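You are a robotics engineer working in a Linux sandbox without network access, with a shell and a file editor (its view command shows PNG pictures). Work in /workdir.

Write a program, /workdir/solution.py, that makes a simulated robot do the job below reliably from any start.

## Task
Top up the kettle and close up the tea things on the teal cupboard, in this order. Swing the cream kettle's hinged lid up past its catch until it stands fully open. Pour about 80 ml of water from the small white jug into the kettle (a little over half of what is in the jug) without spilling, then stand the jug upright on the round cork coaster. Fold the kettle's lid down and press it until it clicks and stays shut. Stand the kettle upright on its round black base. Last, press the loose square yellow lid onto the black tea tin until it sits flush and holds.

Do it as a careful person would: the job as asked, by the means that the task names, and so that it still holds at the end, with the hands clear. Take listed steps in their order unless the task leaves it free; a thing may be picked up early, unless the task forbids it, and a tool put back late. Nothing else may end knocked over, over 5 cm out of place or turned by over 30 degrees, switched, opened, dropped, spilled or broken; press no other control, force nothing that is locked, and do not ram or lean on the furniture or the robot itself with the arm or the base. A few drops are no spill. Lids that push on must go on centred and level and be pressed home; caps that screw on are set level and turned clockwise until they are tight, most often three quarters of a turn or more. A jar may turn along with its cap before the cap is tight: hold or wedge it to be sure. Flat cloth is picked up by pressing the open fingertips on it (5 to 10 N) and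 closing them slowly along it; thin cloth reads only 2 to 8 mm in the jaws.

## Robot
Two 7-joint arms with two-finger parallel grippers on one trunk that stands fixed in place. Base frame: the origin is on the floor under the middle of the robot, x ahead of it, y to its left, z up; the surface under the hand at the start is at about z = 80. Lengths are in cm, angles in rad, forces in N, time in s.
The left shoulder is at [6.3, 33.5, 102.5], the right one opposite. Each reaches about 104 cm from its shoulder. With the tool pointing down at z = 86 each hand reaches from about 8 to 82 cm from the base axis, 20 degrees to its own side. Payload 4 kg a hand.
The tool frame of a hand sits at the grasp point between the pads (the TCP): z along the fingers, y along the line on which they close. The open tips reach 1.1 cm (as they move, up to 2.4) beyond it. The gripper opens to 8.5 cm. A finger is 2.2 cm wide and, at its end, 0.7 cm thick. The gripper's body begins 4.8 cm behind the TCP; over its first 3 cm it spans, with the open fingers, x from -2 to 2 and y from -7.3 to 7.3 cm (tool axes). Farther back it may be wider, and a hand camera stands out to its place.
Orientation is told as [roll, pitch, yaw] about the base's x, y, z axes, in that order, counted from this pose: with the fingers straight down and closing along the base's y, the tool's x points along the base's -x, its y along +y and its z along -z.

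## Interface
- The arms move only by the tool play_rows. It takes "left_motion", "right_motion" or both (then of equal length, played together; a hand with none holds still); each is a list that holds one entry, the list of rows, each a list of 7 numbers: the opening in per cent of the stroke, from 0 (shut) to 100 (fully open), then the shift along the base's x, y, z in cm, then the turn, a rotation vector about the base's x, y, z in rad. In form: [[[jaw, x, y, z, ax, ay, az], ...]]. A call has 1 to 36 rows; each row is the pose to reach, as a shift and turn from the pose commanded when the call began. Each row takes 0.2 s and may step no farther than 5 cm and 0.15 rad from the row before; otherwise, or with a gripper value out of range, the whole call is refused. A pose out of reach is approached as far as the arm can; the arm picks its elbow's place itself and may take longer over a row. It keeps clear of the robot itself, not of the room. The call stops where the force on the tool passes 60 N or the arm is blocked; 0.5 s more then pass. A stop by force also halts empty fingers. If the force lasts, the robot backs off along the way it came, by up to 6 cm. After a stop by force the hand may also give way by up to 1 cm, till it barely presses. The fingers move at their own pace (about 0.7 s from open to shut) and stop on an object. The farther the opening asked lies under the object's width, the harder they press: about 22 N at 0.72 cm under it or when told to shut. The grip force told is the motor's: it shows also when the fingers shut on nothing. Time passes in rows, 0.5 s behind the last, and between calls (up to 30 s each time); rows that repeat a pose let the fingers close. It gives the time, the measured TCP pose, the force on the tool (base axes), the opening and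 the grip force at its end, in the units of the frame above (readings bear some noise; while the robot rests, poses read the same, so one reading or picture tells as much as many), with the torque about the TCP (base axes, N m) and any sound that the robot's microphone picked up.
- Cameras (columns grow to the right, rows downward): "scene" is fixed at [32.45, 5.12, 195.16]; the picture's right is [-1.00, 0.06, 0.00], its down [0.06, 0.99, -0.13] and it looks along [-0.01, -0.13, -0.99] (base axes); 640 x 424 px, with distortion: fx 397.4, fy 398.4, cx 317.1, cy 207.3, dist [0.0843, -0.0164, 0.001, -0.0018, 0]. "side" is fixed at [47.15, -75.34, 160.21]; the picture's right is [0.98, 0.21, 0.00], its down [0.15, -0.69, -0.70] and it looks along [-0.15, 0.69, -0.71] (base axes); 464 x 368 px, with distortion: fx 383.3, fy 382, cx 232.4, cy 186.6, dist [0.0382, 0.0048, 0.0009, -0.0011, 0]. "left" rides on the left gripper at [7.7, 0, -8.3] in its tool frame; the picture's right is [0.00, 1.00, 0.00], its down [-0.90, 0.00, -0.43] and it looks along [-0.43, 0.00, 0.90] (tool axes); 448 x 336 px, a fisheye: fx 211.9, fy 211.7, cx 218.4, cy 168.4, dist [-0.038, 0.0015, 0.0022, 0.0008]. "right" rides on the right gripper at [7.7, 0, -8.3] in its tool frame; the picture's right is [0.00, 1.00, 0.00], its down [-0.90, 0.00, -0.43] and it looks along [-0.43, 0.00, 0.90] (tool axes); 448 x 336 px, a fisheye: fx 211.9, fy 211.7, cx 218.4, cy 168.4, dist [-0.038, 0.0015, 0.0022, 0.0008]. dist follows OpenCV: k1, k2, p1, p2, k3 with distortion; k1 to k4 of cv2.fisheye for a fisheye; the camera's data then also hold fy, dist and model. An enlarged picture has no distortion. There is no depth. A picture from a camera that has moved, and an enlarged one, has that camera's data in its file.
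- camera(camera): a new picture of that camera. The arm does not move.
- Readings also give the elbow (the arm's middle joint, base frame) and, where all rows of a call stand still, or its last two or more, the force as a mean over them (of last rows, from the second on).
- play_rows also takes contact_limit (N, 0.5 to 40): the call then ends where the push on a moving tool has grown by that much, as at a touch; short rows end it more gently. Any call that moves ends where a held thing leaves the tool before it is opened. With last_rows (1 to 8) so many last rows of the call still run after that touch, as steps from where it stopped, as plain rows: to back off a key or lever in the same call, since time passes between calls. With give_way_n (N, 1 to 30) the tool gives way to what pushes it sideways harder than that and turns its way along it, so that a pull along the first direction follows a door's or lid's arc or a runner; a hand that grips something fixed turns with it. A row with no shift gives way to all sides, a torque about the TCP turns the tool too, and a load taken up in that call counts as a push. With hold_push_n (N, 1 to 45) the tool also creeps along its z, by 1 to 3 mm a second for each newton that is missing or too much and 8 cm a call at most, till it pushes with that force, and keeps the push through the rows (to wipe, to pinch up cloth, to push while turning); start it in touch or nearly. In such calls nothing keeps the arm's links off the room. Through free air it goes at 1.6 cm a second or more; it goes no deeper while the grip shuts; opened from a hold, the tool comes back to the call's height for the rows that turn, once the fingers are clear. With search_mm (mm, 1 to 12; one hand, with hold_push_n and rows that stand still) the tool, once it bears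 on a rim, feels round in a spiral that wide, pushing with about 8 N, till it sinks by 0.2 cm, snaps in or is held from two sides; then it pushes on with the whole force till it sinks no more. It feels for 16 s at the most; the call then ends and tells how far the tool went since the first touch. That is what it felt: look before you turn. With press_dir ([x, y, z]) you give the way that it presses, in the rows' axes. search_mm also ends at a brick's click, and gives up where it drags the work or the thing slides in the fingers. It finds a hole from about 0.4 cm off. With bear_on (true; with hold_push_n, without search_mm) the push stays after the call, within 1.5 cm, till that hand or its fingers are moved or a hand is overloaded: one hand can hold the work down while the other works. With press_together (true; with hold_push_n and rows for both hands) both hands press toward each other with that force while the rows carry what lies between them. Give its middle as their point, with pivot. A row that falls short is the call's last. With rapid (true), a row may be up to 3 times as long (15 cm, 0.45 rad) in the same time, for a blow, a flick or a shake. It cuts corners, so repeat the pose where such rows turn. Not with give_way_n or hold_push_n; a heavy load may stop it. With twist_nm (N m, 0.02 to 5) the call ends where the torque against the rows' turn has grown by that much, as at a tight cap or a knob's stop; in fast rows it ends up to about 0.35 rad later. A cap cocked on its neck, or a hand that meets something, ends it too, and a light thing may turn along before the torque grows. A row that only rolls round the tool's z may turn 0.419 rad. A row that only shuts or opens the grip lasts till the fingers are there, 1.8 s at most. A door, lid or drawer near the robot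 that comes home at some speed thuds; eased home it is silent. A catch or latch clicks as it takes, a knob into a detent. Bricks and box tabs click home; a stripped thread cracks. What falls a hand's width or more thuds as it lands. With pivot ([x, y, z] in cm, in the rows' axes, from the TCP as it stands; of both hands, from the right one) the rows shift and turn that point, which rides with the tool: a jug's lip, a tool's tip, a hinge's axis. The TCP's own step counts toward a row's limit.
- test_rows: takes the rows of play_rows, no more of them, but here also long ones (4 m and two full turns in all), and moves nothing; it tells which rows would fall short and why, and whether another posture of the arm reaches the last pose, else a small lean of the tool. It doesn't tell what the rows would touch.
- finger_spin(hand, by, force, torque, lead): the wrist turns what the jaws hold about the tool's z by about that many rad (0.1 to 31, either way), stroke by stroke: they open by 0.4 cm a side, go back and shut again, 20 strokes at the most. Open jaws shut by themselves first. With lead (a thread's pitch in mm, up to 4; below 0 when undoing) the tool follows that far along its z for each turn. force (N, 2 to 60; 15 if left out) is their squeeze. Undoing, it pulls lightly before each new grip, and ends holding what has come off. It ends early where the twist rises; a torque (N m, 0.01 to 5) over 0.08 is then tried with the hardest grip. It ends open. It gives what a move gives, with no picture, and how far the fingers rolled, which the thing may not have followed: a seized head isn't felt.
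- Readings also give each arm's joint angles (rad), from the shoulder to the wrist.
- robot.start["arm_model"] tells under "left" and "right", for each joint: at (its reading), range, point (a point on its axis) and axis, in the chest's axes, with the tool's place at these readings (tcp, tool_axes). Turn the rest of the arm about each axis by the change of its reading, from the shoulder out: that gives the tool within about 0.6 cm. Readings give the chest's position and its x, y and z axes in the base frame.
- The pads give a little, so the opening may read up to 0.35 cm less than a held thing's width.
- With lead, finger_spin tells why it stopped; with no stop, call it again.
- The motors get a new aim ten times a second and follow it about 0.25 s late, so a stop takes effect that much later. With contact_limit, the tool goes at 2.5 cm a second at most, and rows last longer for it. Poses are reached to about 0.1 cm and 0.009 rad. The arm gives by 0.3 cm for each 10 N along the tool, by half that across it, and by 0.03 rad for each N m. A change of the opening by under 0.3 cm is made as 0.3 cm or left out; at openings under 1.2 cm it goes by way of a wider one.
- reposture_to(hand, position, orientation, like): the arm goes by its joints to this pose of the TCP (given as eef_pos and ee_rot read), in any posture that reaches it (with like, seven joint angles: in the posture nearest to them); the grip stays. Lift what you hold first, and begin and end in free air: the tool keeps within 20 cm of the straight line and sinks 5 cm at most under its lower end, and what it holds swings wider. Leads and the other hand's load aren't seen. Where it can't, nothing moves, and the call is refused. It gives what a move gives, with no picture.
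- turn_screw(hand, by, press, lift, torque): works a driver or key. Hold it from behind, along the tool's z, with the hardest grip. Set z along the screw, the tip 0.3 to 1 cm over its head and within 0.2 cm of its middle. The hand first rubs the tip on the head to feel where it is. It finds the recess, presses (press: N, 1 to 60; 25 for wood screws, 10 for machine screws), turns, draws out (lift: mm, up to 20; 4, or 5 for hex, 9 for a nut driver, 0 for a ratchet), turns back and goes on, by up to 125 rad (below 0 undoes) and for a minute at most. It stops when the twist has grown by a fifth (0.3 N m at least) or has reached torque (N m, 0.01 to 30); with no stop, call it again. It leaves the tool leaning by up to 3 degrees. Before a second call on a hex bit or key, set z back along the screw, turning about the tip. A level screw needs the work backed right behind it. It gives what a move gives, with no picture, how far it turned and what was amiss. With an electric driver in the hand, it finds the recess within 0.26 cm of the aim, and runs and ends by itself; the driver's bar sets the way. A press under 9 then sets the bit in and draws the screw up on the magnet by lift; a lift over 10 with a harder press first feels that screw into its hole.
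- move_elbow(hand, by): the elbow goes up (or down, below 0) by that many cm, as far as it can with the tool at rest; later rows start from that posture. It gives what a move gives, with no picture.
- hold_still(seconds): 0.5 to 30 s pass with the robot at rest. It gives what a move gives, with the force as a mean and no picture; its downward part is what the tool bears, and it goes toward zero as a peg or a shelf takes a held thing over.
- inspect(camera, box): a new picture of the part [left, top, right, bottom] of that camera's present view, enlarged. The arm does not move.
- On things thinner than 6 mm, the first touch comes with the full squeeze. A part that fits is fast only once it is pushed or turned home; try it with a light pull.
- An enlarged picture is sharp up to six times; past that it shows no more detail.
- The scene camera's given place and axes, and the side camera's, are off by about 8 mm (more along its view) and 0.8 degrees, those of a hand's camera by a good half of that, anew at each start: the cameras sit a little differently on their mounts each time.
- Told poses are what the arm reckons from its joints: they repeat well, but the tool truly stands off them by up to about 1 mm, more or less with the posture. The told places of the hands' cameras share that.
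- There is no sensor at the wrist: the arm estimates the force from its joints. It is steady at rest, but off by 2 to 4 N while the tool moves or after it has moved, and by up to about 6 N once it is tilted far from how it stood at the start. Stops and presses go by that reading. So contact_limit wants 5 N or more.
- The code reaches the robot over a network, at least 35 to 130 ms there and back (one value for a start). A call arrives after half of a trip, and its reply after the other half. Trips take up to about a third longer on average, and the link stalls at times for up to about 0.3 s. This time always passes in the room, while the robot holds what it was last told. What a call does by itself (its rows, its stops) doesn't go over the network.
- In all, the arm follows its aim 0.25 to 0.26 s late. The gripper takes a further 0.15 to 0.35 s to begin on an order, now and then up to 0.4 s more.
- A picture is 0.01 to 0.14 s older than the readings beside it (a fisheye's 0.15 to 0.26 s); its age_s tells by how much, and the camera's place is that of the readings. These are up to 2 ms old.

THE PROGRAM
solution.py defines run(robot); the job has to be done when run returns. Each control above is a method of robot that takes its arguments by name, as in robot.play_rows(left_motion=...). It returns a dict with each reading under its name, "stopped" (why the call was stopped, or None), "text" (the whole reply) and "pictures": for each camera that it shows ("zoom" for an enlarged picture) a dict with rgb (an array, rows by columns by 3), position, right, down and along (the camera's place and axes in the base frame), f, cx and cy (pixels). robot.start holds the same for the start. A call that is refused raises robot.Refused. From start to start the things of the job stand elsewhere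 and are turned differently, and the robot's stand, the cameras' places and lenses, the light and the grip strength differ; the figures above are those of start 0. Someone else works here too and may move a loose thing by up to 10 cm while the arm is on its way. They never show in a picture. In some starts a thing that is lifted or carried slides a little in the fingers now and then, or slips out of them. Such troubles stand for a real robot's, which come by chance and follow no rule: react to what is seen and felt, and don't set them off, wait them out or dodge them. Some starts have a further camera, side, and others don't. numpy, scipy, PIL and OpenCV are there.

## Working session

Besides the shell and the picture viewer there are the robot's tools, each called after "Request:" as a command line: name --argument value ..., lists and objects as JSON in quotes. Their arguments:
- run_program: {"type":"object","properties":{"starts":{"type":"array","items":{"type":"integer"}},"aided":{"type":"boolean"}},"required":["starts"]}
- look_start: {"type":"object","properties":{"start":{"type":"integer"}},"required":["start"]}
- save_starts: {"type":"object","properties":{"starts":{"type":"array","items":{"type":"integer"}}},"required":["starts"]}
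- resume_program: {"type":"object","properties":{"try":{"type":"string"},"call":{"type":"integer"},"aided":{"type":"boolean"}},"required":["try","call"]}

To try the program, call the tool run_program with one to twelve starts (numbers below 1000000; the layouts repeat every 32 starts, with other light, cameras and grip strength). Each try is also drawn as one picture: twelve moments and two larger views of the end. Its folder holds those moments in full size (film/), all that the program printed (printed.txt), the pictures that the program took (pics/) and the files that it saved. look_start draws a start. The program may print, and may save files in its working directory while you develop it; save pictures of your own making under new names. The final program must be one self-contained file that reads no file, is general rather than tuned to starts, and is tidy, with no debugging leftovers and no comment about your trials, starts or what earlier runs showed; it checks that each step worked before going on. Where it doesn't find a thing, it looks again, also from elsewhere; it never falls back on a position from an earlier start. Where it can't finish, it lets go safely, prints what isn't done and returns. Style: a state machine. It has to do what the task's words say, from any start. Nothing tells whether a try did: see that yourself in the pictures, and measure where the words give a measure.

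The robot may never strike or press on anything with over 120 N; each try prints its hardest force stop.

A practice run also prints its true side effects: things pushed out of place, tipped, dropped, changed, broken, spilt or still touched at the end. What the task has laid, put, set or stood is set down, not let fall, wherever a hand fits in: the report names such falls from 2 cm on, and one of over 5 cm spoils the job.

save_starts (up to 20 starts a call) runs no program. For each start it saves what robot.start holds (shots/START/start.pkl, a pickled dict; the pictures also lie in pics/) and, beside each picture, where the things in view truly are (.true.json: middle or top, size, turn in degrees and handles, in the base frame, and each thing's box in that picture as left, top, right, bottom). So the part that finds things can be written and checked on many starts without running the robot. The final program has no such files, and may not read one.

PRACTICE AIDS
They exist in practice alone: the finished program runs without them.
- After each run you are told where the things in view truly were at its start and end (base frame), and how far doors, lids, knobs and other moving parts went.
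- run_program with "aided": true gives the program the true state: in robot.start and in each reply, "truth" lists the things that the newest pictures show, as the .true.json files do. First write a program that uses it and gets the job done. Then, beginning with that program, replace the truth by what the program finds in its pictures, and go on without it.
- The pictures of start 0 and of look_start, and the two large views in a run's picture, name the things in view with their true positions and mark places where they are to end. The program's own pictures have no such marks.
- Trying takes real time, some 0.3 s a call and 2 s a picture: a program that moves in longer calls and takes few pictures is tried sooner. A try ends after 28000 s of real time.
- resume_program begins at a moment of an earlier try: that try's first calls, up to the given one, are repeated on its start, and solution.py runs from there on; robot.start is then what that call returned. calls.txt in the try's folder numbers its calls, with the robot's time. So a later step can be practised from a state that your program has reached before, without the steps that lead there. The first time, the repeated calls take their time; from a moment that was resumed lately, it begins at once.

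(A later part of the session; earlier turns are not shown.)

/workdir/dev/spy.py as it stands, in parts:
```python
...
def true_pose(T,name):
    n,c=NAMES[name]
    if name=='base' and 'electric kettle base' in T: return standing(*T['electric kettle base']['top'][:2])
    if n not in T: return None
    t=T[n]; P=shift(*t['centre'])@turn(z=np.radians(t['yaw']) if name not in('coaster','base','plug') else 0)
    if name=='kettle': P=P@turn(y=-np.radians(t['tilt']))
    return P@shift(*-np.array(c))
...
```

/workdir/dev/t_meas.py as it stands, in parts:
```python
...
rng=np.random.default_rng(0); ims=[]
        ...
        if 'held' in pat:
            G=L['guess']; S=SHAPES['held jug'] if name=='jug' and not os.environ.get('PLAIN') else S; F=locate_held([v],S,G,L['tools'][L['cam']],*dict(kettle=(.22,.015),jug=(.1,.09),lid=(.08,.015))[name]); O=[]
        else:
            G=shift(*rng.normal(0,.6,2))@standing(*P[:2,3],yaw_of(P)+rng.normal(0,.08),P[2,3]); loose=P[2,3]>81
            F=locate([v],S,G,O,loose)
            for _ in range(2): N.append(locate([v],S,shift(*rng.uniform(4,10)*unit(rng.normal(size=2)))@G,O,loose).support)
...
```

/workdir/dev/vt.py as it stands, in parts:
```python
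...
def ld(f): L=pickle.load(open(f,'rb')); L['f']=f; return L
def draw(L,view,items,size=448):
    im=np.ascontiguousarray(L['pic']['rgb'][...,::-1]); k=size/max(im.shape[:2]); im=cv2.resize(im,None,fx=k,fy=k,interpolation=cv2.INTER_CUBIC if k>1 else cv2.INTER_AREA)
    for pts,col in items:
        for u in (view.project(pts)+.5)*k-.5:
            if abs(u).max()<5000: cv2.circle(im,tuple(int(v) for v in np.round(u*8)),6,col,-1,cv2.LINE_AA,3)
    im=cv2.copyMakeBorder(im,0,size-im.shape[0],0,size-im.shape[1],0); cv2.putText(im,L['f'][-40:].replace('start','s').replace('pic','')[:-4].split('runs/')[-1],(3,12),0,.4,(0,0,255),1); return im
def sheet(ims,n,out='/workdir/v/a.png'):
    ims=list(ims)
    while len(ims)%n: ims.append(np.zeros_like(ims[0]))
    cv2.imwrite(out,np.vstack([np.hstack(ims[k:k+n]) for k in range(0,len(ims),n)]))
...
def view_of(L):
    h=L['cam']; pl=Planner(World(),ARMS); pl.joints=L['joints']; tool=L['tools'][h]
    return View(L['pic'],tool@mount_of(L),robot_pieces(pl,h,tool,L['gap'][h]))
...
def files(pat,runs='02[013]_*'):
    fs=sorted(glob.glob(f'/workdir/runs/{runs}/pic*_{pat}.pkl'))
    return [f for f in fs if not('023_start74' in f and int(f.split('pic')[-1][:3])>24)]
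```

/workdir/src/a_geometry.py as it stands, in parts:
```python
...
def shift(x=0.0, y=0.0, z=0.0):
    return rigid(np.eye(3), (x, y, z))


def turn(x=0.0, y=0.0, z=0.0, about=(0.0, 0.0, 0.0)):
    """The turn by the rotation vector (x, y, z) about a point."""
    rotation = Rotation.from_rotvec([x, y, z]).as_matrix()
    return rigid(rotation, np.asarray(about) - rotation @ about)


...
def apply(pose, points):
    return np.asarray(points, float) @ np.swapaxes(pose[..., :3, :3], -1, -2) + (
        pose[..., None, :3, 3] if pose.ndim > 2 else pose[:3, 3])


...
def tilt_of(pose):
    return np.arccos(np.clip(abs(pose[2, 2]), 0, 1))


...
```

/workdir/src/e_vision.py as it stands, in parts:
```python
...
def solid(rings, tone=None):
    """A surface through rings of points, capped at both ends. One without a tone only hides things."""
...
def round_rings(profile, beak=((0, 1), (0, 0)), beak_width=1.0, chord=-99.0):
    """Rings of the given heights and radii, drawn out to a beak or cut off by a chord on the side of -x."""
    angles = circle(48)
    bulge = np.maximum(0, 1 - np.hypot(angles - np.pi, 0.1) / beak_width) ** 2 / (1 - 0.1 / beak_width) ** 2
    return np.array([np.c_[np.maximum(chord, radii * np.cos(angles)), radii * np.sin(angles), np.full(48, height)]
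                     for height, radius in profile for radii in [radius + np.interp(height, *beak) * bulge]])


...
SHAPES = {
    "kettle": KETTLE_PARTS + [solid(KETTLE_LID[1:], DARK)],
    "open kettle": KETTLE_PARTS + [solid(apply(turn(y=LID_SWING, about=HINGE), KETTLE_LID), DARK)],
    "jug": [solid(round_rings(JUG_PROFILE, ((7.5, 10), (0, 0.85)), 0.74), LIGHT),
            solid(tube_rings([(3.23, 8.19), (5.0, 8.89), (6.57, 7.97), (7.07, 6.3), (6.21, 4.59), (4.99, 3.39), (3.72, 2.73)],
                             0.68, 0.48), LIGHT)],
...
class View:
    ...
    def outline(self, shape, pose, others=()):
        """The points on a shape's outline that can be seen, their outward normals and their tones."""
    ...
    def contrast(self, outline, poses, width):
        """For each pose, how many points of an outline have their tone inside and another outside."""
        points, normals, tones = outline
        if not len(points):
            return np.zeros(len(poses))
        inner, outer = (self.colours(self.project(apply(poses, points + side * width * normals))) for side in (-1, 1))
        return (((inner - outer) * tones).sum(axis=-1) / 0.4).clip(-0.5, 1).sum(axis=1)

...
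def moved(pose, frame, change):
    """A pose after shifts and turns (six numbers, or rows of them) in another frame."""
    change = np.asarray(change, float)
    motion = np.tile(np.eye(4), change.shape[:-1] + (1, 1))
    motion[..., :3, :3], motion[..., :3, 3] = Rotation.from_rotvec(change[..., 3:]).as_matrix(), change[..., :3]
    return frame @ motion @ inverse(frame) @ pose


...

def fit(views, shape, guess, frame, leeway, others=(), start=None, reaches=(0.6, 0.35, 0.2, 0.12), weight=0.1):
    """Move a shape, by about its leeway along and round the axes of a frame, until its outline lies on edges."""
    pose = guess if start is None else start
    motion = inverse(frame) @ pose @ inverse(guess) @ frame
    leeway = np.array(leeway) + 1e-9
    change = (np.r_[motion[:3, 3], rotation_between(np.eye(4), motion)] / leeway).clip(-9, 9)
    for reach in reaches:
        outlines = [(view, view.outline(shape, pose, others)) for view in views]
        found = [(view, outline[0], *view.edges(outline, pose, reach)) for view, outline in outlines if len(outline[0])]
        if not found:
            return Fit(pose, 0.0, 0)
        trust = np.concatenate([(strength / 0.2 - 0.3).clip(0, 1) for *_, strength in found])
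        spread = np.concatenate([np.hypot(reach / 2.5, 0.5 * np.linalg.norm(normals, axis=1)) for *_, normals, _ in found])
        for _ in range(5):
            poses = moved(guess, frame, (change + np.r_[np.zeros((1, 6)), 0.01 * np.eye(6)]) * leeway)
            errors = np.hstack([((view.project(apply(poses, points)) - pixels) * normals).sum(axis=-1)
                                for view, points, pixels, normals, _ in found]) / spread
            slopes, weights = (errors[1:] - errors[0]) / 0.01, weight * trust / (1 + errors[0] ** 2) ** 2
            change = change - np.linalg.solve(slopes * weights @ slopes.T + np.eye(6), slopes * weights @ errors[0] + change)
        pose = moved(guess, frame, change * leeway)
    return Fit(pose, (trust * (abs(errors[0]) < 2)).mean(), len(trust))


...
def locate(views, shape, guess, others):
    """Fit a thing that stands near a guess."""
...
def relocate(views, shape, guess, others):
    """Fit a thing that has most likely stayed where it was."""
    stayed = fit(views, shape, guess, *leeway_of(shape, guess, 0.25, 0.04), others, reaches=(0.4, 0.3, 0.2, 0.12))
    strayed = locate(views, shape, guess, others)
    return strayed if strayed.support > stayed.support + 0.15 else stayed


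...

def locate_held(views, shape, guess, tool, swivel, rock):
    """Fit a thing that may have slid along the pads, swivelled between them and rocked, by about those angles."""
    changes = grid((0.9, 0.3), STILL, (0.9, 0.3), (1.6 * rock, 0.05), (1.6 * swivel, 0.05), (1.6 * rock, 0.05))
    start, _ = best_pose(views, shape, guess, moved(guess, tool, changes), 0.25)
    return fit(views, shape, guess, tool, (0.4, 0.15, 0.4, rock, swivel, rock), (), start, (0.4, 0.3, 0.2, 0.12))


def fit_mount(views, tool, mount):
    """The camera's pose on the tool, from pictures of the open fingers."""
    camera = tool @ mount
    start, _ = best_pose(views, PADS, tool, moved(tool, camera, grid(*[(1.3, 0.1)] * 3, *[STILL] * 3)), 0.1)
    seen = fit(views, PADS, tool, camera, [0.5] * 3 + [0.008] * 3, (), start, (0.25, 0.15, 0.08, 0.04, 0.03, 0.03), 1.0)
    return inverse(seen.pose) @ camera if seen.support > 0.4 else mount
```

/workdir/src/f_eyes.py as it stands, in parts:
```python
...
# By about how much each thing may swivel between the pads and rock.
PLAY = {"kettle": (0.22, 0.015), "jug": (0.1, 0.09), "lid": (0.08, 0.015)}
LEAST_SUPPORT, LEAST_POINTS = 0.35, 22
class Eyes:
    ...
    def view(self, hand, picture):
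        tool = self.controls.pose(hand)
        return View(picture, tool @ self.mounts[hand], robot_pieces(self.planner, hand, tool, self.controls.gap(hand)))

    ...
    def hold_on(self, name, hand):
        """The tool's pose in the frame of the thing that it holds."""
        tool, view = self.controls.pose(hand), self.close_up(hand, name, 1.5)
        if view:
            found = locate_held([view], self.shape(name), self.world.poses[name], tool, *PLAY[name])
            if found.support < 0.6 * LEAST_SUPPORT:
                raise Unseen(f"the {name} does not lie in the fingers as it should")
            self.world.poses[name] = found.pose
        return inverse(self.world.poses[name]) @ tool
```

Request:
run_program --starts '[66,76]' --aided true

```text
start 66: the program ran to its end; ended at 428 s after 174 calls; force stops 0; side effects: none; picture: runs/026_start66/film.png
truly, at the start (base frame, cm): kettle lid middle [56.5, -12.5, 99.9], turned to -0.0 degrees (shut 0.0, open 82.0); milk jug middle [32.0, 1.9, 85.0], turned -91.0 degrees; kettle middle [53.7, -12.4, 89.8], turned 178.0 degrees; coaster middle [33.2, 25.4, 80.3], turned -39.0 degrees; electric kettle base top [57.4, -42.9, 81.7], turned -2.0 degrees; tea tin middle [52.8, 5.6, 85.6], turned -106.0 degrees
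truly, at the end (base frame, cm): kettle lid middle [57.6, -43.1, 101.5], turned to -0.0 degrees (shut 0.0, open 82.0); milk jug middle [32.0, 27.1, 85.6], turned 127.0 degrees; kettle middle [56.8, -45.8, 91.4], turned -106.0 degrees; coaster middle [33.2, 25.4, 80.3], turned -39.0 degrees; electric kettle base top [57.4, -42.9, 81.7], turned -2.0 degrees; tea tin middle [52.8, 5.6, 85.6], turned -105.0 degrees; kettle plug middle [66.8, -46.0, 98.0], turned -90.0 degrees; kettle switch middle [46.9, -45.5, 83.8], turned to 0.0 degrees (shut 0.0, open 14.0); teaspoon middle [35.0, 37.0, 80.7], turned 10.0 degrees; dial middle [57.0, 38.0, 84.8], turned to 0.0 degrees (shut 0.0, open 355.0); kitchen timer middle [57.0, 38.0, 81.7], turned -90.0 degrees; kettle base middle [57.4, -42.9, 81.1], turned -92.0 degrees; teapot middle [39.6, 75.0, 91.9], turned 0.0 degrees; kettle cord middle [66.9, -48.5, 84.5]
truly, parts that move: kettle lid turns from 0 (shut) to 82 (open) degrees: -0 at the start, -0 to 82 on the way, -0 at the end; dial turns from 0 (shut) to 355 (open) degrees: 0 at the start, 0 to 0 on the way, 0 at the end; kettle switch turns from 0 (shut) to 14 (open) degrees: -0 at the start, -0 to -0 on the way, 0 at the end; left tea cupboard door turns from 0 (shut) to 108 (open) degrees: 0 at the start, 0 to 0 on the way, 0 at the end

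start 76: the program ran to its end; ended at 410 s after 161 calls; force stops 0; side effects: none; picture: runs/026_start76/film.png
truly, at the start (base frame, cm): kettle lid middle [61.3, -4.9, 99.9], turned to -0.0 degrees (shut 0.0, open 82.0); milk jug middle [54.0, 11.1, 85.0], turned 76.0 degrees; kettle middle [64.1, -5.0, 89.8], turned 0.0 degrees; coaster middle [48.3, 28.2, 80.3], turned -62.0 degrees; electric kettle base top [68.4, -27.7, 81.7], turned 43.0 degrees; tea tin middle [75.4, 11.3, 85.6], turned -107.0 degrees
truly, at the end (base frame, cm): kettle lid middle [68.5, -27.6, 101.5], turned to -0.0 degrees (shut 0.0, open 82.0); milk jug middle [46.1, 28.2, 85.6], turned -163.0 degrees; kettle middle [68.8, -24.8, 91.4], turned 85.0 degrees; coaster middle [48.4, 28.2, 80.3], turned -62.0 degrees; tea tin middle [75.4, 11.4, 85.6], turned -108.0 degrees; teaspoon middle [50.0, 42.0, 80.7], turned 10.0 degrees
truly, parts that move: kettle lid turns from 0 (shut) to 82 (open) degrees: -0 at the start, -0 to 81.8 on the way, -0 at the end; kettle switch turns from 0 (shut) to 14 (open) degrees: -0 at the start, -0 to -0 on the way, 0 at the end; dial turns from 0 (shut) to 355 (open) degrees: 0 at the start, 0 to 0 on the way, 0 at the end; left tea cupboard door turns from 0 (shut) to 108 (open) degrees: 0 at the start, 0 to 0 on the way, 0 at the end
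```

```bash
cd /workdir; cat runs/026_start66/log.txt runs/026_start76/log.txt | cut -c1-150; cat runs/026_start*/printed.txt
```

```text
survey call 0 t0
arrange call 22 t41
   008 l study_jug (32.1 3.5 80.0 y-92 t0) s0.93/80 err [ 0.01 -0.17  0.  ] y-1 true tilt 0
   009 l study_kettle (56.8 -12.7 80.0 y178 t0) s0.82/117 err [ 0.01 -0.19  0.  ] y0 true tilt 0
   010 r correction_kettle (56.9 -12.5 80.0 y178 t0) s0.93/94 err [0.06 0.01 0.  ] y0 true tilt 0
arrange call 37 t105
   011 r study_jug (32.1 3.8 80.0 y-92 t0) s0.87/89 err [0.   0.11 0.  ] y-1 true tilt 0
   012 r study_kettle (52.6 -11.9 80.0 y-91 t0) s0.84/87 err [0.09 0.08 0.  ] y0 true tilt 0
   013 r correction_jug (31.9 3.8 80.0 y-92 t0) s0.96/83 err [-0.11  0.12  0.  ] y-1 true tilt 0
   014 r held_jug (31.9 3.9 81.9 y-92 t0) moved 0.1/0 gap 6.16 err [-0.    0.08 -0.02] y-1 true tilt 0
   015 r held_jug (32.1 3.8 82.0 y150 t0) moved 0.0/0 gap 6.16 err [ 0.1  -0.02 -0.08] y-0 true tilt 0
arrange call 56 t155
   016 r study_jug (32.0 3.8 80.0 y150 t0) s0.90/90 err [ 0.06 -0.04  0.  ] y0 true tilt 0
   017 r study_kettle (52.6 -12.0 80.0 y-91 t0) s0.88/85 err [0.1  0.05 0.  ] y0 true tilt 0
open_lid call 63 t168
   018 r correction_kettle (52.5 -11.9 80.0 y-91 t0) s0.89/84 err [-0.05  0.14  0.  ] y0 true tilt 0
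   019 r study_kettle (52.6 -11.9 80.0 y-91 t0) s0.86/130 err [0.02 0.08 0.  ] y0 true tilt 0
   020 r study_coaster (33.1 25.6 80.0 y6 t0) s1.00/48 err [-0.09  0.15  0.  ] y0 true tilt 0
take_jug call 78 t203
   021 l correction_jug (32.0 3.7 80.0 y150 t0) s0.95/94 err [ 0.09 -0.05  0.  ] y-0 true tilt 0
   022 l held_jug (32.1 3.7 81.9 y151 t0) moved 0.1/1 gap 7.13 err [ 0.   -0.12  0.01] y-0 true tilt 0
pour call 86 t221
   023 l correction_kettle (52.6 -12.0 80.0 y-92 t0) s0.81/50 err [-0.05 -0.    0.  ] y-1 true tilt 0
   024 l held_jug (43.9 -12.1 102.2 y-166 t0) moved 0.0/0 gap 7.13 err [ 0.12 -0.17  0.08] y0 true tilt 0
   025 l held_jug (43.8 -12.1 102.2 y-167 t0) moved 0.0/0 gap 7.13 err [ 0.03 -0.06  0.08] y-0 true tilt 1
set_jug call 94 t248
   026 l held_jug (33.1 25.5 82.6 y126 t0) moved 0.1/0 gap 7.13 err [ 0.02 -0.1   0.01] y-0 true tilt 0
centre_jug call 101 t266
   027 l study_jug (33.1 25.6 80.6 y127 t0) s0.95/98 err [ 0.07 -0.04  0.  ] y-0 true tilt 0
   028 l confirm_coaster (33.2 25.3 80.0 y6 t0) s1.00/30 err [ 0.03 -0.06  0.  ] y0 true tilt 0
close_lid call 106 t275
   029 r correction_kettle (52.5 -11.9 80.0 y-91 t0) s0.93/137 err [-0.05  0.09  0.  ] y0 true tilt 0
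     ~ 112 heard: click
   030 r study_kettle (52.5 -11.7 80.0 y-91 t0) s0.91/83 err [-0.06  0.18  0.  ] y0 true tilt 0
move_kettle call 117 t300
   031 r study_base (57.6 -42.7 80.0 y30 t0) s0.86/48 err [0.19 0.24 0.  ] y0 true tilt 0
   032 r correction_kettle (52.5 -11.8 80.0 y-91 t0) s0.84/112 err [-0.06  0.13  0.  ] y0 true tilt 0
   033 r held_kettle (52.4 -14.9 87.4 y-91 t31) moved 0.7/2 gap 2.37 err [-0.03  0.07  0.01] y0 true tilt 31
   034 r held_kettle (57.7 -41.7 87.3 y-105 t31) moved 0.0/0 gap 2.37 err [-0.13  0.07  0.06] y0 true tilt 31
     ~ 133 stopped in row 19 (right hand): the force on the tool changed by as much as was asked; the commanded pose now lies on the row's line, as fa
centre_kettle call 135 t349
   035 r study_kettle (57.5 -42.5 81.6 y-105 t0) s0.81/152 err [-0.11  0.22 -0.  ] y1 true tilt 0
   036 l confirm_base (57.6 -42.7 80.0 y30 t0) s0.93/22 err [0.19 0.24 0.  ] y0 true tilt 0
set_lid call 141 t359
   037 l study_tin (52.9 5.4 80.0 y-16 t0) s1.00/64 err [ 0.08 -0.17  0.03] y0 true tilt 0
   038 l study_lid (46.2 27.0 80.0 y88 t0) s0.87/94 err [ 0.17 -0.02  0.  ] y-2 true tilt 0
   039 l correction_lid (46.1 27.0 80.0 y89 t0) s0.95/85 err [ 0.12 -0.02  0.  ] y-1 true tilt 0
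   040 l held_lid (46.1 26.9 82.9 y89 t0) moved 0.0/1 gap 8.17 err [ 0.08 -0.07  0.02] y-1 true tilt 0
   041 r correction_tin (52.9 5.4 80.0 y-16 t0) s1.00/23 err [ 0.08 -0.17  0.03] y0 true tilt 0
   042 l held_lid (52.9 5.5 93.1 y75 t0) moved 0.0/0 gap 8.17 err [ 0.11 -0.14 -0.01] y-1 true tilt 0
   043 l confirm_lid (52.9 5.5 90.1 y74 t0) s0.93/89 err [ 0.05 -0.02  0.19] y-1 true tilt 0
press_lid call 165 t405
     ~ 168 heard: snap
   044 l study_lid (52.9 5.5 89.7 y74 t2) s0.92/71 err [ 0.15 -0.13 -0.05] y-1 true tilt 0
survey call 0 t0
arrange call 22 t39
   008 l study_jug (53.6 9.3 80.0 y76 t0) s0.97/75 err [ 0.09 -0.07  0.  ] y-0 true tilt 0
   009 l study_kettle (61.0 -5.0 80.0 y0 t0) s0.85/81 err [ 0.02 -0.04  0.  ] y0 true tilt 0
   010 l correction_jug (53.5 9.2 80.0 y76 t0) s1.00/75 err [-0.02 -0.14  0.  ] y-0 true tilt 0
   011 l held_jug (53.5 9.2 82.0 y76 t0) moved 0.0/0 gap 6.20 err [-0.03 -0.04 -0.03] y-0 true tilt 0
   012 l held_jug (53.6 9.3 81.9 y-180 t0) moved 0.0/0 gap 6.20 err [ 0.03 -0.05 -0.15] y0 true tilt 0
arrange call 40 t109
   013 l study_jug (53.6 9.3 80.0 y-180 t0) s0.92/90 err [0.1  0.01 0.  ] y0 true tilt 0
   014 l study_kettle (61.0 -5.0 80.0 y-0 t0) s0.92/107 err [-0.03  0.01  0.  ] y-0 true tilt 0
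open_lid call 47 t122
   015 r correction_kettle (61.1 -5.0 80.0 y0 t0) s0.98/106 err [0.1  0.03 0.  ] y0 true tilt 0
   016 r study_kettle (61.3 -5.1 80.0 y2 t0) s0.79/137 err [0.03 0.02 0.  ] y0 true tilt 0
   017 r study_coaster (48.3 28.2 80.0 y150 t0) s1.00/48 err [0.02 0.01 0.  ] y0 true tilt 0
take_jug call 62 t156
   018 l correction_jug (53.6 9.3 80.0 y180 t0) s0.97/94 err [0.07 0.02 0.  ] y-0 true tilt 0
   019 l held_jug (53.6 9.3 82.0 y180 t1) moved 0.1/1 gap 7.08 err [ 0.03 -0.02  0.04] y-0 true tilt 1
pour call 69 t174
   020 l correction_kettle (61.4 -5.1 80.0 y2 t0) s0.85/48 err [0.07 0.05 0.  ] y0 true tilt 0
   021 l held_jug (53.6 -10.0 102.0 y-147 t3) moved 0.3/3 gap 6.75 err [ 0.23 -0.15  0.42] y1 true tilt 8 !!
   022 l held_jug (53.4 -9.9 102.1 y-147 t1) moved 0.1/1 gap 6.75 err [ 0.19 -0.2   0.3 ] y2 true tilt 11 !!
set_jug call 77 t202
   023 l held_jug (48.5 28.4 82.6 y180 t2) moved 0.2/2 gap 6.75 err [ 0.13 -0.28  0.29] y3 true tilt 14 !!
     ~ 80 stopped in row 7 (left hand): the force on the tool changed by as much as was asked; the commanded pose now lies on the row's line, as far a
centre_jug call 84 t218
   024 l study_jug (47.9 28.7 80.6 y-164 t0) s0.97/96 err [0.02 0.04 0.  ] y-1 true tilt 0
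   025 l confirm_coaster (48.3 28.2 80.0 y150 t0) s1.00/31 err [-0.07 -0.03  0.  ] y0 true tilt 0
close_lid call 90 t228
   026 r correction_kettle (61.4 -5.1 80.0 y3 t0) s0.85/108 err [0.12 0.03 0.  ] y1 true tilt 0
     ~ 96 heard: click
   027 r study_kettle (61.1 -5.1 80.0 y2 t0) s0.91/96 err [-0.01  0.05  0.  ] y0 true tilt 0
move_kettle call 101 t252
   028 r study_base (68.5 -27.6 80.0 y25 t0) s0.90/48 err [0.12 0.07 0.  ] y0 true tilt 0
   029 r correction_kettle (61.2 -5.1 80.0 y2 t0) s0.70/47 err [0.09 0.04 0.  ] y0 true tilt 0
   029 r correction_kettle (64.8 -4.9 87.0 y2 t32) moved 0.0/0 gap 2.35 err [-1.54 -0.07  0.28] y0 true tilt 41 !!
   029 r correction_kettle (68.3 -28.7 87.8 y84 t33) moved 0.0/0 gap 2.35 err [-0.09 -1.27  0.32] y0 true tilt 40 !!
centre_kettle call 118 t304
   030 r study_kettle (68.4 -27.9 81.6 y85 t0) s0.88/116 err [-0.12 -0.04 -0.01] y-0 true tilt 0
   031 r confirm_base (68.2 -27.7 80.0 y25 t0) s0.85/27 err [-0.16 -0.01  0.  ] y0 true tilt 0
set_lid call 124 t325
   032 l study_tin (75.4 11.3 80.0 y73 t0) s1.00/64 err [0.05 0.02 0.03] y-0 true tilt 0
   033 l study_lid (61.1 32.0 80.0 y89 t0) s0.74/101 err [ 0.06 -0.02  0.  ] y-1 true tilt 0
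   034 l correction_lid (61.0 32.0 80.0 y90 t0) s0.93/84 err [ 0. -0.  0.] y-0 true tilt 0
   035 l held_lid (60.9 32.0 82.9 y90 t0) moved 0.1/0 gap 8.15 err [ 0.03  0.02 -0.1 ] y-0 true tilt 0
   036 r correction_tin (75.4 11.3 80.0 y73 t0) s0.88/28 err [0.05 0.02 0.03] y-0 true tilt 0
   037 l held_lid (75.5 11.4 93.2 y-107 t2) moved 0.1/2 gap 8.15 err [ 0.12 -0.04 -0.04] y0 true tilt 0
   038 l confirm_lid (75.3 11.3 90.1 y-107 t0) s0.95/83 err [-0.09 -0.05  0.17] y0 true tilt 0
press_lid call 151 t386
     ~ 155 heard: snap
   039 l study_lid (75.5 11.3 89.8 y-107 t0) s0.92/79 err [ 0.09 -0.12 -0.05] y-0 true tilt 0
```

```bash
cd /workdir; export OMP_NUM_THREADS=1; cat > dev/x1.py <<'E'
exec(open('/workdir/dev/vt.py').read())
ims=[]
for f in files('held_jug','026_start76')[2:]:
    L=ld(f); v=view_of(L); G=L['guess']; F=locate_held([v],SHAPES['jug'],G,L['tools'][L['cam']],.1,.09)
    ims.append(draw(L,v,[(apply(F.pose,v.outline(SHAPES['jug'],F.pose)[0]),(0,0,255))],448))
for f in files('held_jug','02[13]_*'):
    L=ld(f)
    if L['truth']['milk jug']['tilt']>3: print(f[14:],L['truth']['milk jug']['tilt'],L['gap'][L['cam']],L['state'])
sheet(ims,4)
E
python dev/x1.py
```

```text
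021_start74/pic022_held_jug.pkl 6 6.92 set_jug
023_start74/pic022_held_jug.pkl 4 6.76 pour
023_start74/pic023_held_jug.pkl 4 6.76 pour
023_start74/pic024_held_jug.pkl 4 6.76 set_jug
023_start82/pic023_held_jug.pkl 9 6.75 pour
023_start82/pic024_held_jug.pkl 9 6.75 set_jug
```

View /workdir/v/a.png

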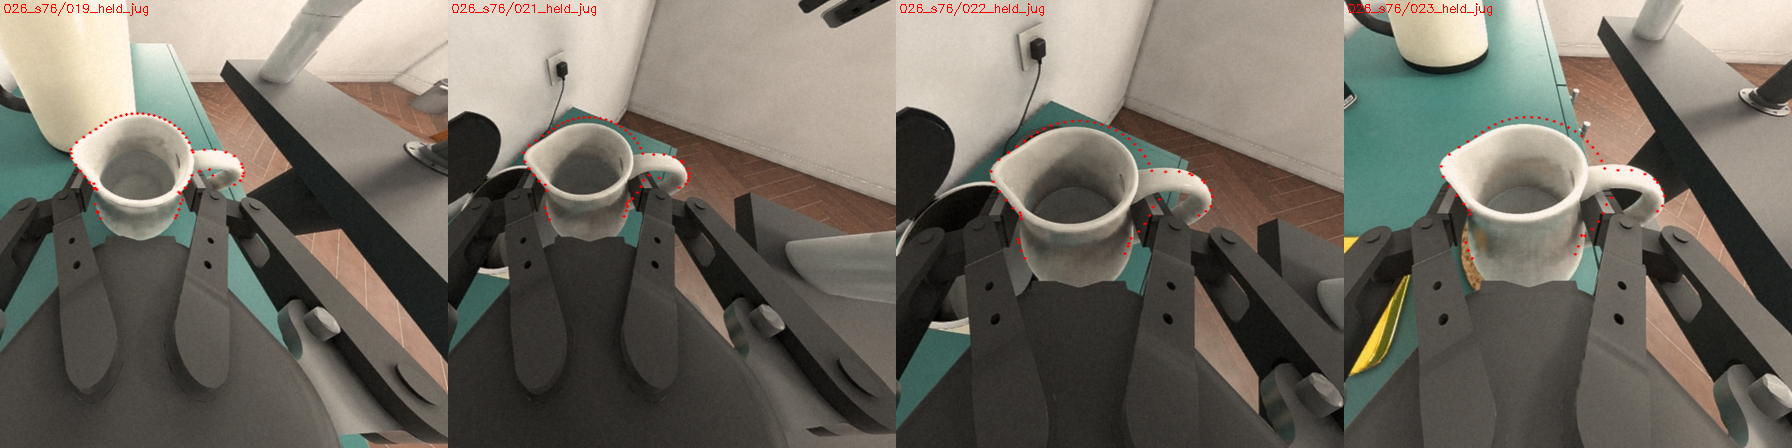

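```bash
cd /workdir; export OMP_NUM_THREADS=1; cat > dev/x1.py <<'E'
exec(open('/workdir/dev/vt.py').read())
def locate_held2(views,shape,guess,tool,leeway,weight=.1,N=5000,K=8):
    changes=np.random.default_rng(0).normal(size=(N,6))*leeway; poses=moved(guess,tool,changes)
    sc=sum(v.contrast(v.outline(shape,guess),poses,.3) for v in views)
    return max((fit(views,shape,guess,tool,leeway,(),s,(.4,.3,.2,.12),weight) for s in [guess]+list(poses[np.argsort(-sc)[:K]])),key=lambda f:f.support)
D=[ld(f) for f in files('held_jug','02[136]_*')]; D=[L for L in D if L['gap'][L['cam']]>6.5]; D=[(L,view_of(L)) for i,L in enumerate(D) if L['truth']['milk jug']['tilt']>2 or i%3==0]
def plate(z,r,b): return [solid(round_rings([(z,r),(z+.02,r)],((0,1),(b,b)),.74),(-.6,0,-.4))]
if __name__=='__main__':
 for lab,S,lw,w in(('plain',SHAPES['jug'],(.5,.2,.5,.1,.1,.1),.1),('plain w',SHAPES['jug'],(.5,.2,.5,.1,.1,.1),.4),('plate',SHAPES['jug']+plate(10.14,2.72,.8),(.5,.2,.5,.1,.1,.1),.1),('plate w',SHAPES['jug']+plate(10.14,2.72,.8),(.5,.2,.5,.1,.1,.1),.4)):
    R=[]; ims=[]; t0=time.time()
    for L,v in D:
        F=locate_held2([v],S,L['guess'],L['tools'][L['cam']],np.array(lw),w); P=true_pose(L['truth'],'jug'); tt=L['truth']['milk jug']['tilt']
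        R.append([np.linalg.norm(apply(F.pose,(1.8,0,5))-apply(P,(1.8,0,5))),np.degrees(tilt_of(F.pose))-tt,tt,F.support])
        if tt>2: ims.append(draw(L,v,[(apply(F.pose,v.outline(S,F.pose)[0]),(0,0,255))],400))
    R=np.array(R); a=R[:,2]>2; print(lab,'upright',np.percentile(abs(R[~a,:2]),[50,90,100],0).T.ravel(),'rolled',R[a,1].round(),R[a,0].max().round(2),'sup',np.percentile(R[:,3],[0,50]),'%.2fs'%((time.time()-t0)/len(R)))
 print(R[a,2]); sheet(ims,5)
E
python dev/x1.py
```

```text
plain upright [0.11 0.15 0.21 0.43 0.68 1.09] rolled [ -4.  -2.  -3.  -0.  -0.  -4.  -3.  -4.  -9. -12.] 0.39 sup [0.44 0.91] 0.11s
plain w upright [0.11 0.15 0.22 0.46 0.79 1.37] rolled [ 0. -1. -0.  0.  0. -1. -1. -0. -1. -0.] 0.14 sup [0.58 0.95] 0.11s
plate upright [0.09 0.15 0.18 0.61 1.06 1.61] rolled [ -4.  -1.  -2.  -1.  -2.  -2.  -2.  -6.  -3. -12.] 0.76 sup [0.33 0.77] 0.15s
plate w upright [0.11 0.15 0.19 0.62 1.41 2.12] rolled [ 0. -1. -0. -1. -0. -1. -1. -1. -1. -1.] 0.09 sup [0.6  0.78] 0.15s
[ 6.  4.  4.  4.  3.  9.  9.  8. 11. 14.]
```

View /workdir/v/a.png

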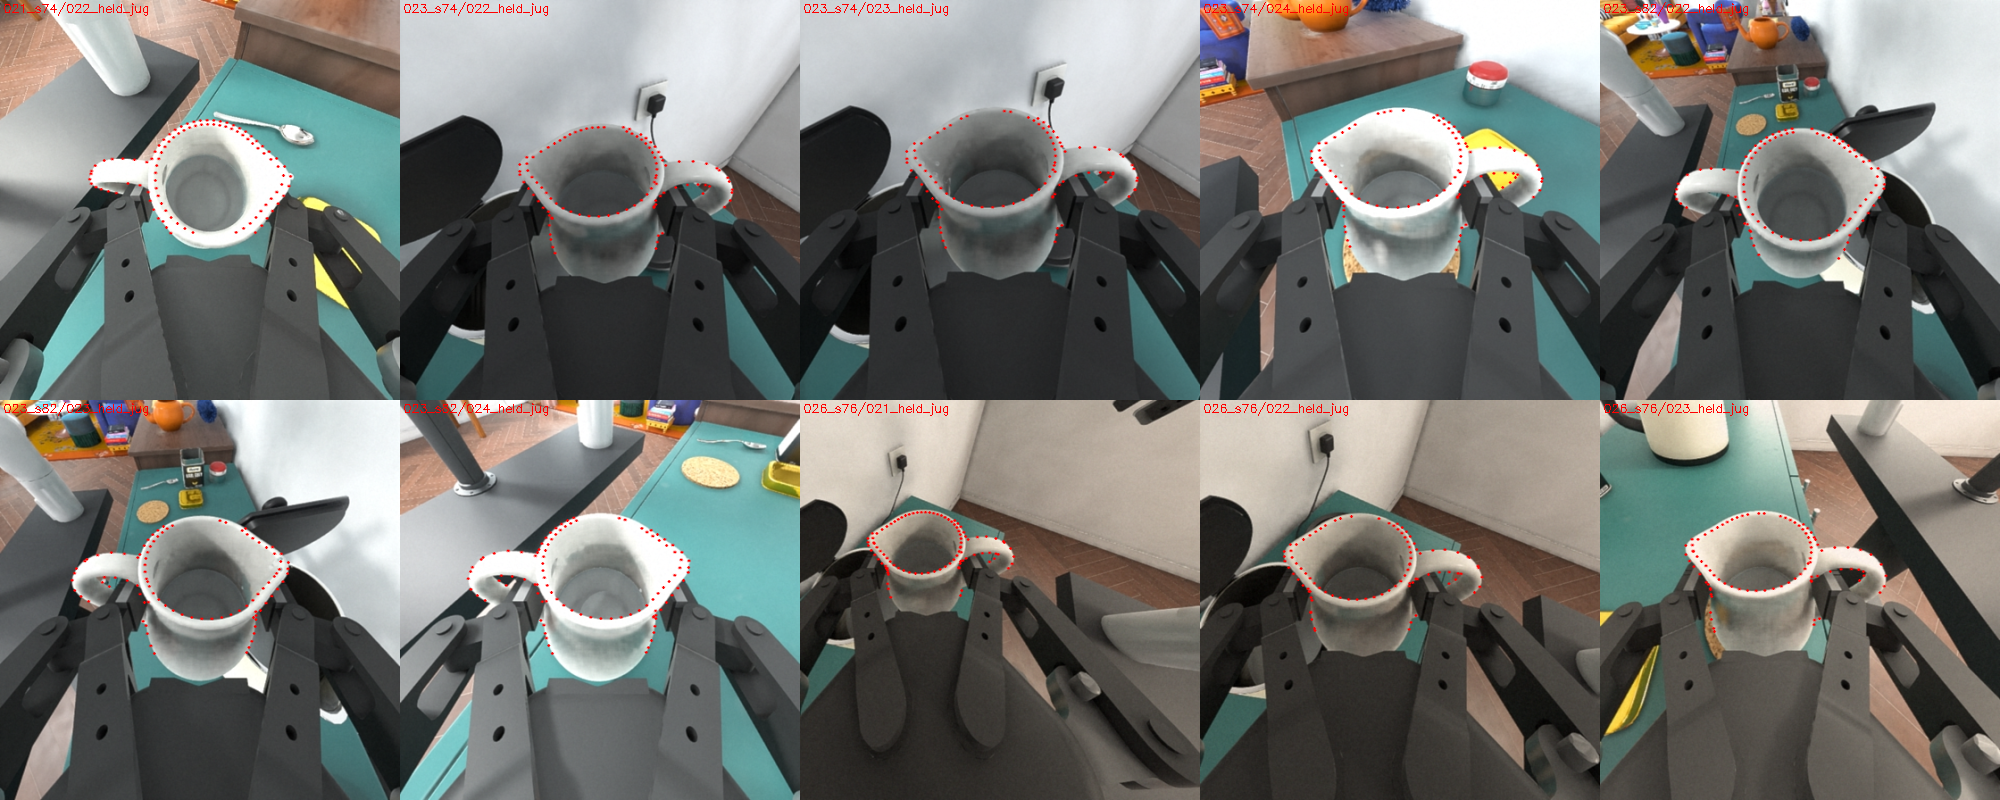

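```bash
cd /workdir; export OMP_NUM_THREADS=1; python - <<'E'
s=open('/workdir/src/e_vision.py').read()
old=s[s.index('def locate_held('):s.index('def fit_mount')]
new='''def locate_held(views, shape, guess, tool, swivel, rock):
    """Fit a thing that may have slid along the pads, swivelled between them and rocked, by about those angles."""
    leeway = np.array([0.5, 0.2, 0.5, rock, swivel, rock])
    poses = moved(guess, tool, np.random.default_rng(0).normal(size=(5000, 6)) * leeway)
    scores = sum(view.contrast(view.outline(shape, guess), poses, 0.3) for view in views)
    return max((fit(views, shape, guess, tool, leeway, (), start, (0.4, 0.3, 0.2, 0.12))
                for start in [guess, *poses[np.argsort(-scores)[:8]]]), key=merit)


'''
s=s.replace(old,new).replace("reaches=(0.6, 0.35, 0.2, 0.12), weight=0.1):","reaches=(0.6, 0.35, 0.2, 0.12), weight=0.4):")
open('/workdir/src/e_vision.py','w').write(s)
s=open('/workdir/dev/t_meas.py').read()
s=s.replace("S=SHAPES['held jug'] if name=='jug' and not os.environ.get('PLAIN') else S; ","").replace("*dict(kettle=(.22,.015),jug=(.1,.09),lid=(.08,.015))[name]","*PLAY[name]").replace(",O,loose)",",O)")
s=s.replace("F=locate([v],S,G,O)","S=SHAPES['laden base'] if name=='base' and pat!='study_base' else S; F=relocate([v],S,shift(*rng.normal(0,.12,2))@P@turn(z=rng.normal(0,.015)),O) if 'correction' in pat else locate([v],S,G,O)")
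open('/workdir/dev/t_meas.py','w').write(s)
E
sed -i 's/"jug": (0.1, 0.09), "lid": (0.08, 0.015)/"jug": (0.1, 0.1), "lid": (0.1, 0.015)/' src/f_eyes.py
(python dev/t_meas.py study_kettle correction_kettle study_jug correction_jug study_coaster study_base centre_kettle_base study_tin > v/o1.txt; cp v/a.png v/b.png) ; python dev/t_meas.py held_kettle held_lid study_lid correction_lid set_lid_lid > v/o2.txt; cat v/o1.txt v/o2.txt
```

```text
study_kettle       n100 xy,z,yaw,tilt med [0.09 0.   0.24 0.  ] p90 [0.16 0.05 0.5  0.28] max [0.25 0.15 1.72 1.14] sup [0.7  0.79 0.88] cnt 73.0 neg [0.14 0.34 0.94] 0.05s
correction_kettle  n 42 xy,z,yaw,tilt med [0.12 0.   0.51 0.  ] p90 [0.24 0.01 1.01 0.04] max [0.32 0.24 1.6  0.95] sup [0.57 0.69 0.83] cnt 32.0 neg [0.16 0.4  0.88] 0.04s
study_jug          n 67 xy,z,yaw,tilt med [0.11 0.   0.29 0.  ] p90 [0.17 0.   0.52 0.  ] max [0.22 0.   0.71 0.  ] sup [0.79 0.86 0.91] cnt 74.0 neg [0.17 0.33 0.94] 0.03s
correction_jug     n 18 xy,z,yaw,tilt med [0.09 0.   0.26 0.  ] p90 [0.15 0.   0.57 0.  ] max [0.17 0.   0.63 0.  ] sup [0.88 0.92 0.97] cnt 76.0 neg [0.18 0.26 0.91] 0.03s
study_coaster      n 22 xy,z,yaw,tilt med [0.11 0.   0.   0.  ] p90 [0.15 0.   0.   0.  ] max [0.2 0.  0.  0. ] sup [1. 1. 1.] cnt 48.0 neg [0.08 1.   1.  ] 0.01s
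study_base         n 19 xy,z,yaw,tilt med [0.2 0.  0.  0. ] p90 [0.28 0.   0.   2.  ] max [0.32 0.   0.   2.  ] sup [0.6  0.62 0.8 ] cnt 48.0 neg [0.09 0.23 0.93] 0.01s
centre_kettle_base n 13 xy,z,yaw,tilt med [0.23 0.   0.   2.  ] p90 [0.53 0.   0.   2.  ] max [0.66 0.   0.   2.  ] sup [0.41 0.73 0.78] cnt 11.0 neg [0.07 0.25 0.88] 0.01s
study_tin          n 14 xy,z,yaw,tilt med [0.11 0.   0.24 0.  ] p90 [0.18 0.   0.48 0.  ] max [0.19 0.   0.77 0.  ] sup [0.96 0.98 1.  ] cnt 64.0 neg [0.27 0.6  1.  ] 0.02s
2
held_kettle        n 43 xy,z,yaw,tilt med [0.12 0.12 0.23 0.45] p90 [0.36 0.34 0.46 2.24] max [0.84 0.68 0.68 8.09] sup [0.64 0.74 0.81] cnt 21.0 neg  0.12s
held_lid           n 38 xy,z,yaw,tilt med [0.11 0.05 0.13 1.44] p90 [0.18 0.16 0.53 9.29] max [ 0.23  0.38  0.79 11.22] sup [0.73 0.75 0.89] cnt 63.0 neg  0.10s
study_lid          n 38 xy,z,yaw,tilt med [0.18 0.06 0.46 0.6 ] p90 [0.31 0.19 0.86 6.17] max [ 0.36  0.38  1.35 12.81] sup [0.66 0.71 0.84] cnt 56.0 neg [0.14 0.56 0.97] 0.04s
correction_lid     n 13 xy,z,yaw,tilt med [0.12 0.   0.55 0.  ] p90 [ 0.21  0.01  1.01 12.93] max [ 0.27  0.03  1.22 12.94] sup [0.52 0.76 0.88] cnt 66.0 neg [0.19 0.51 0.67] 0.04s
set_lid_lid        n 19 xy,z,yaw,tilt med [0.09 0.07 0.72 3.  ] p90 [ 0.26  0.19  1.62 10.03] max [ 0.38  0.24  2.25 11.73] sup [0.7  0.8  0.88] cnt 77.0 neg [0.12 0.58 0.97] 0.04s
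30
```

View /workdir/v/b.png

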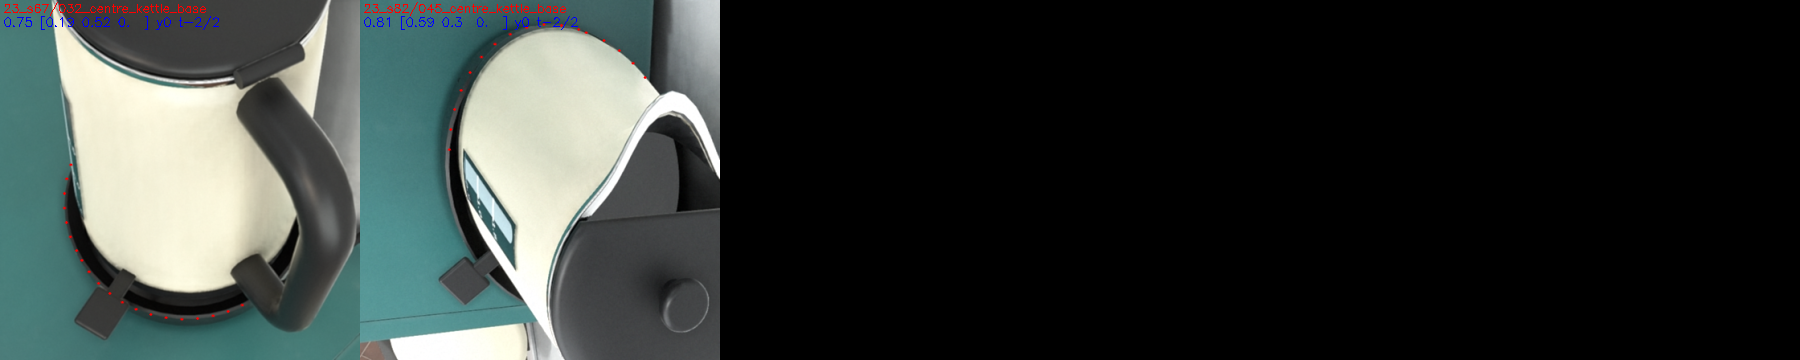

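```bash
cd /workdir; export OMP_NUM_THREADS=1; cat > dev/x1.py <<'E'
exec(open('/workdir/dev/vt.py').read())
ims=[]
for f in files('held_kettle'):
    L=ld(f); v=view_of(L); G=L['guess']; tool=L['tools'][L['cam']]; F=locate_held([v],SHAPES['kettle'],G,tool,*PLAY['kettle']); tt=L['truth']['kettle']['tilt']
    if F.count<50 and len(ims)<10:
        im=draw(L,v,[(apply(F.pose,v.outline(SHAPES['kettle'],F.pose)[0]),(0,0,255))],380); cv2.putText(im,'n%d t%.0f true %d guess %.0f'%(F.count,np.degrees(tilt_of(F.pose)),tt,np.degrees(tilt_of(G))),(3,26),0,.45,(255,0,0),1); ims.append(im)
sheet(ims,5)
E
python dev/x1.py
```

```text
(no output)
```

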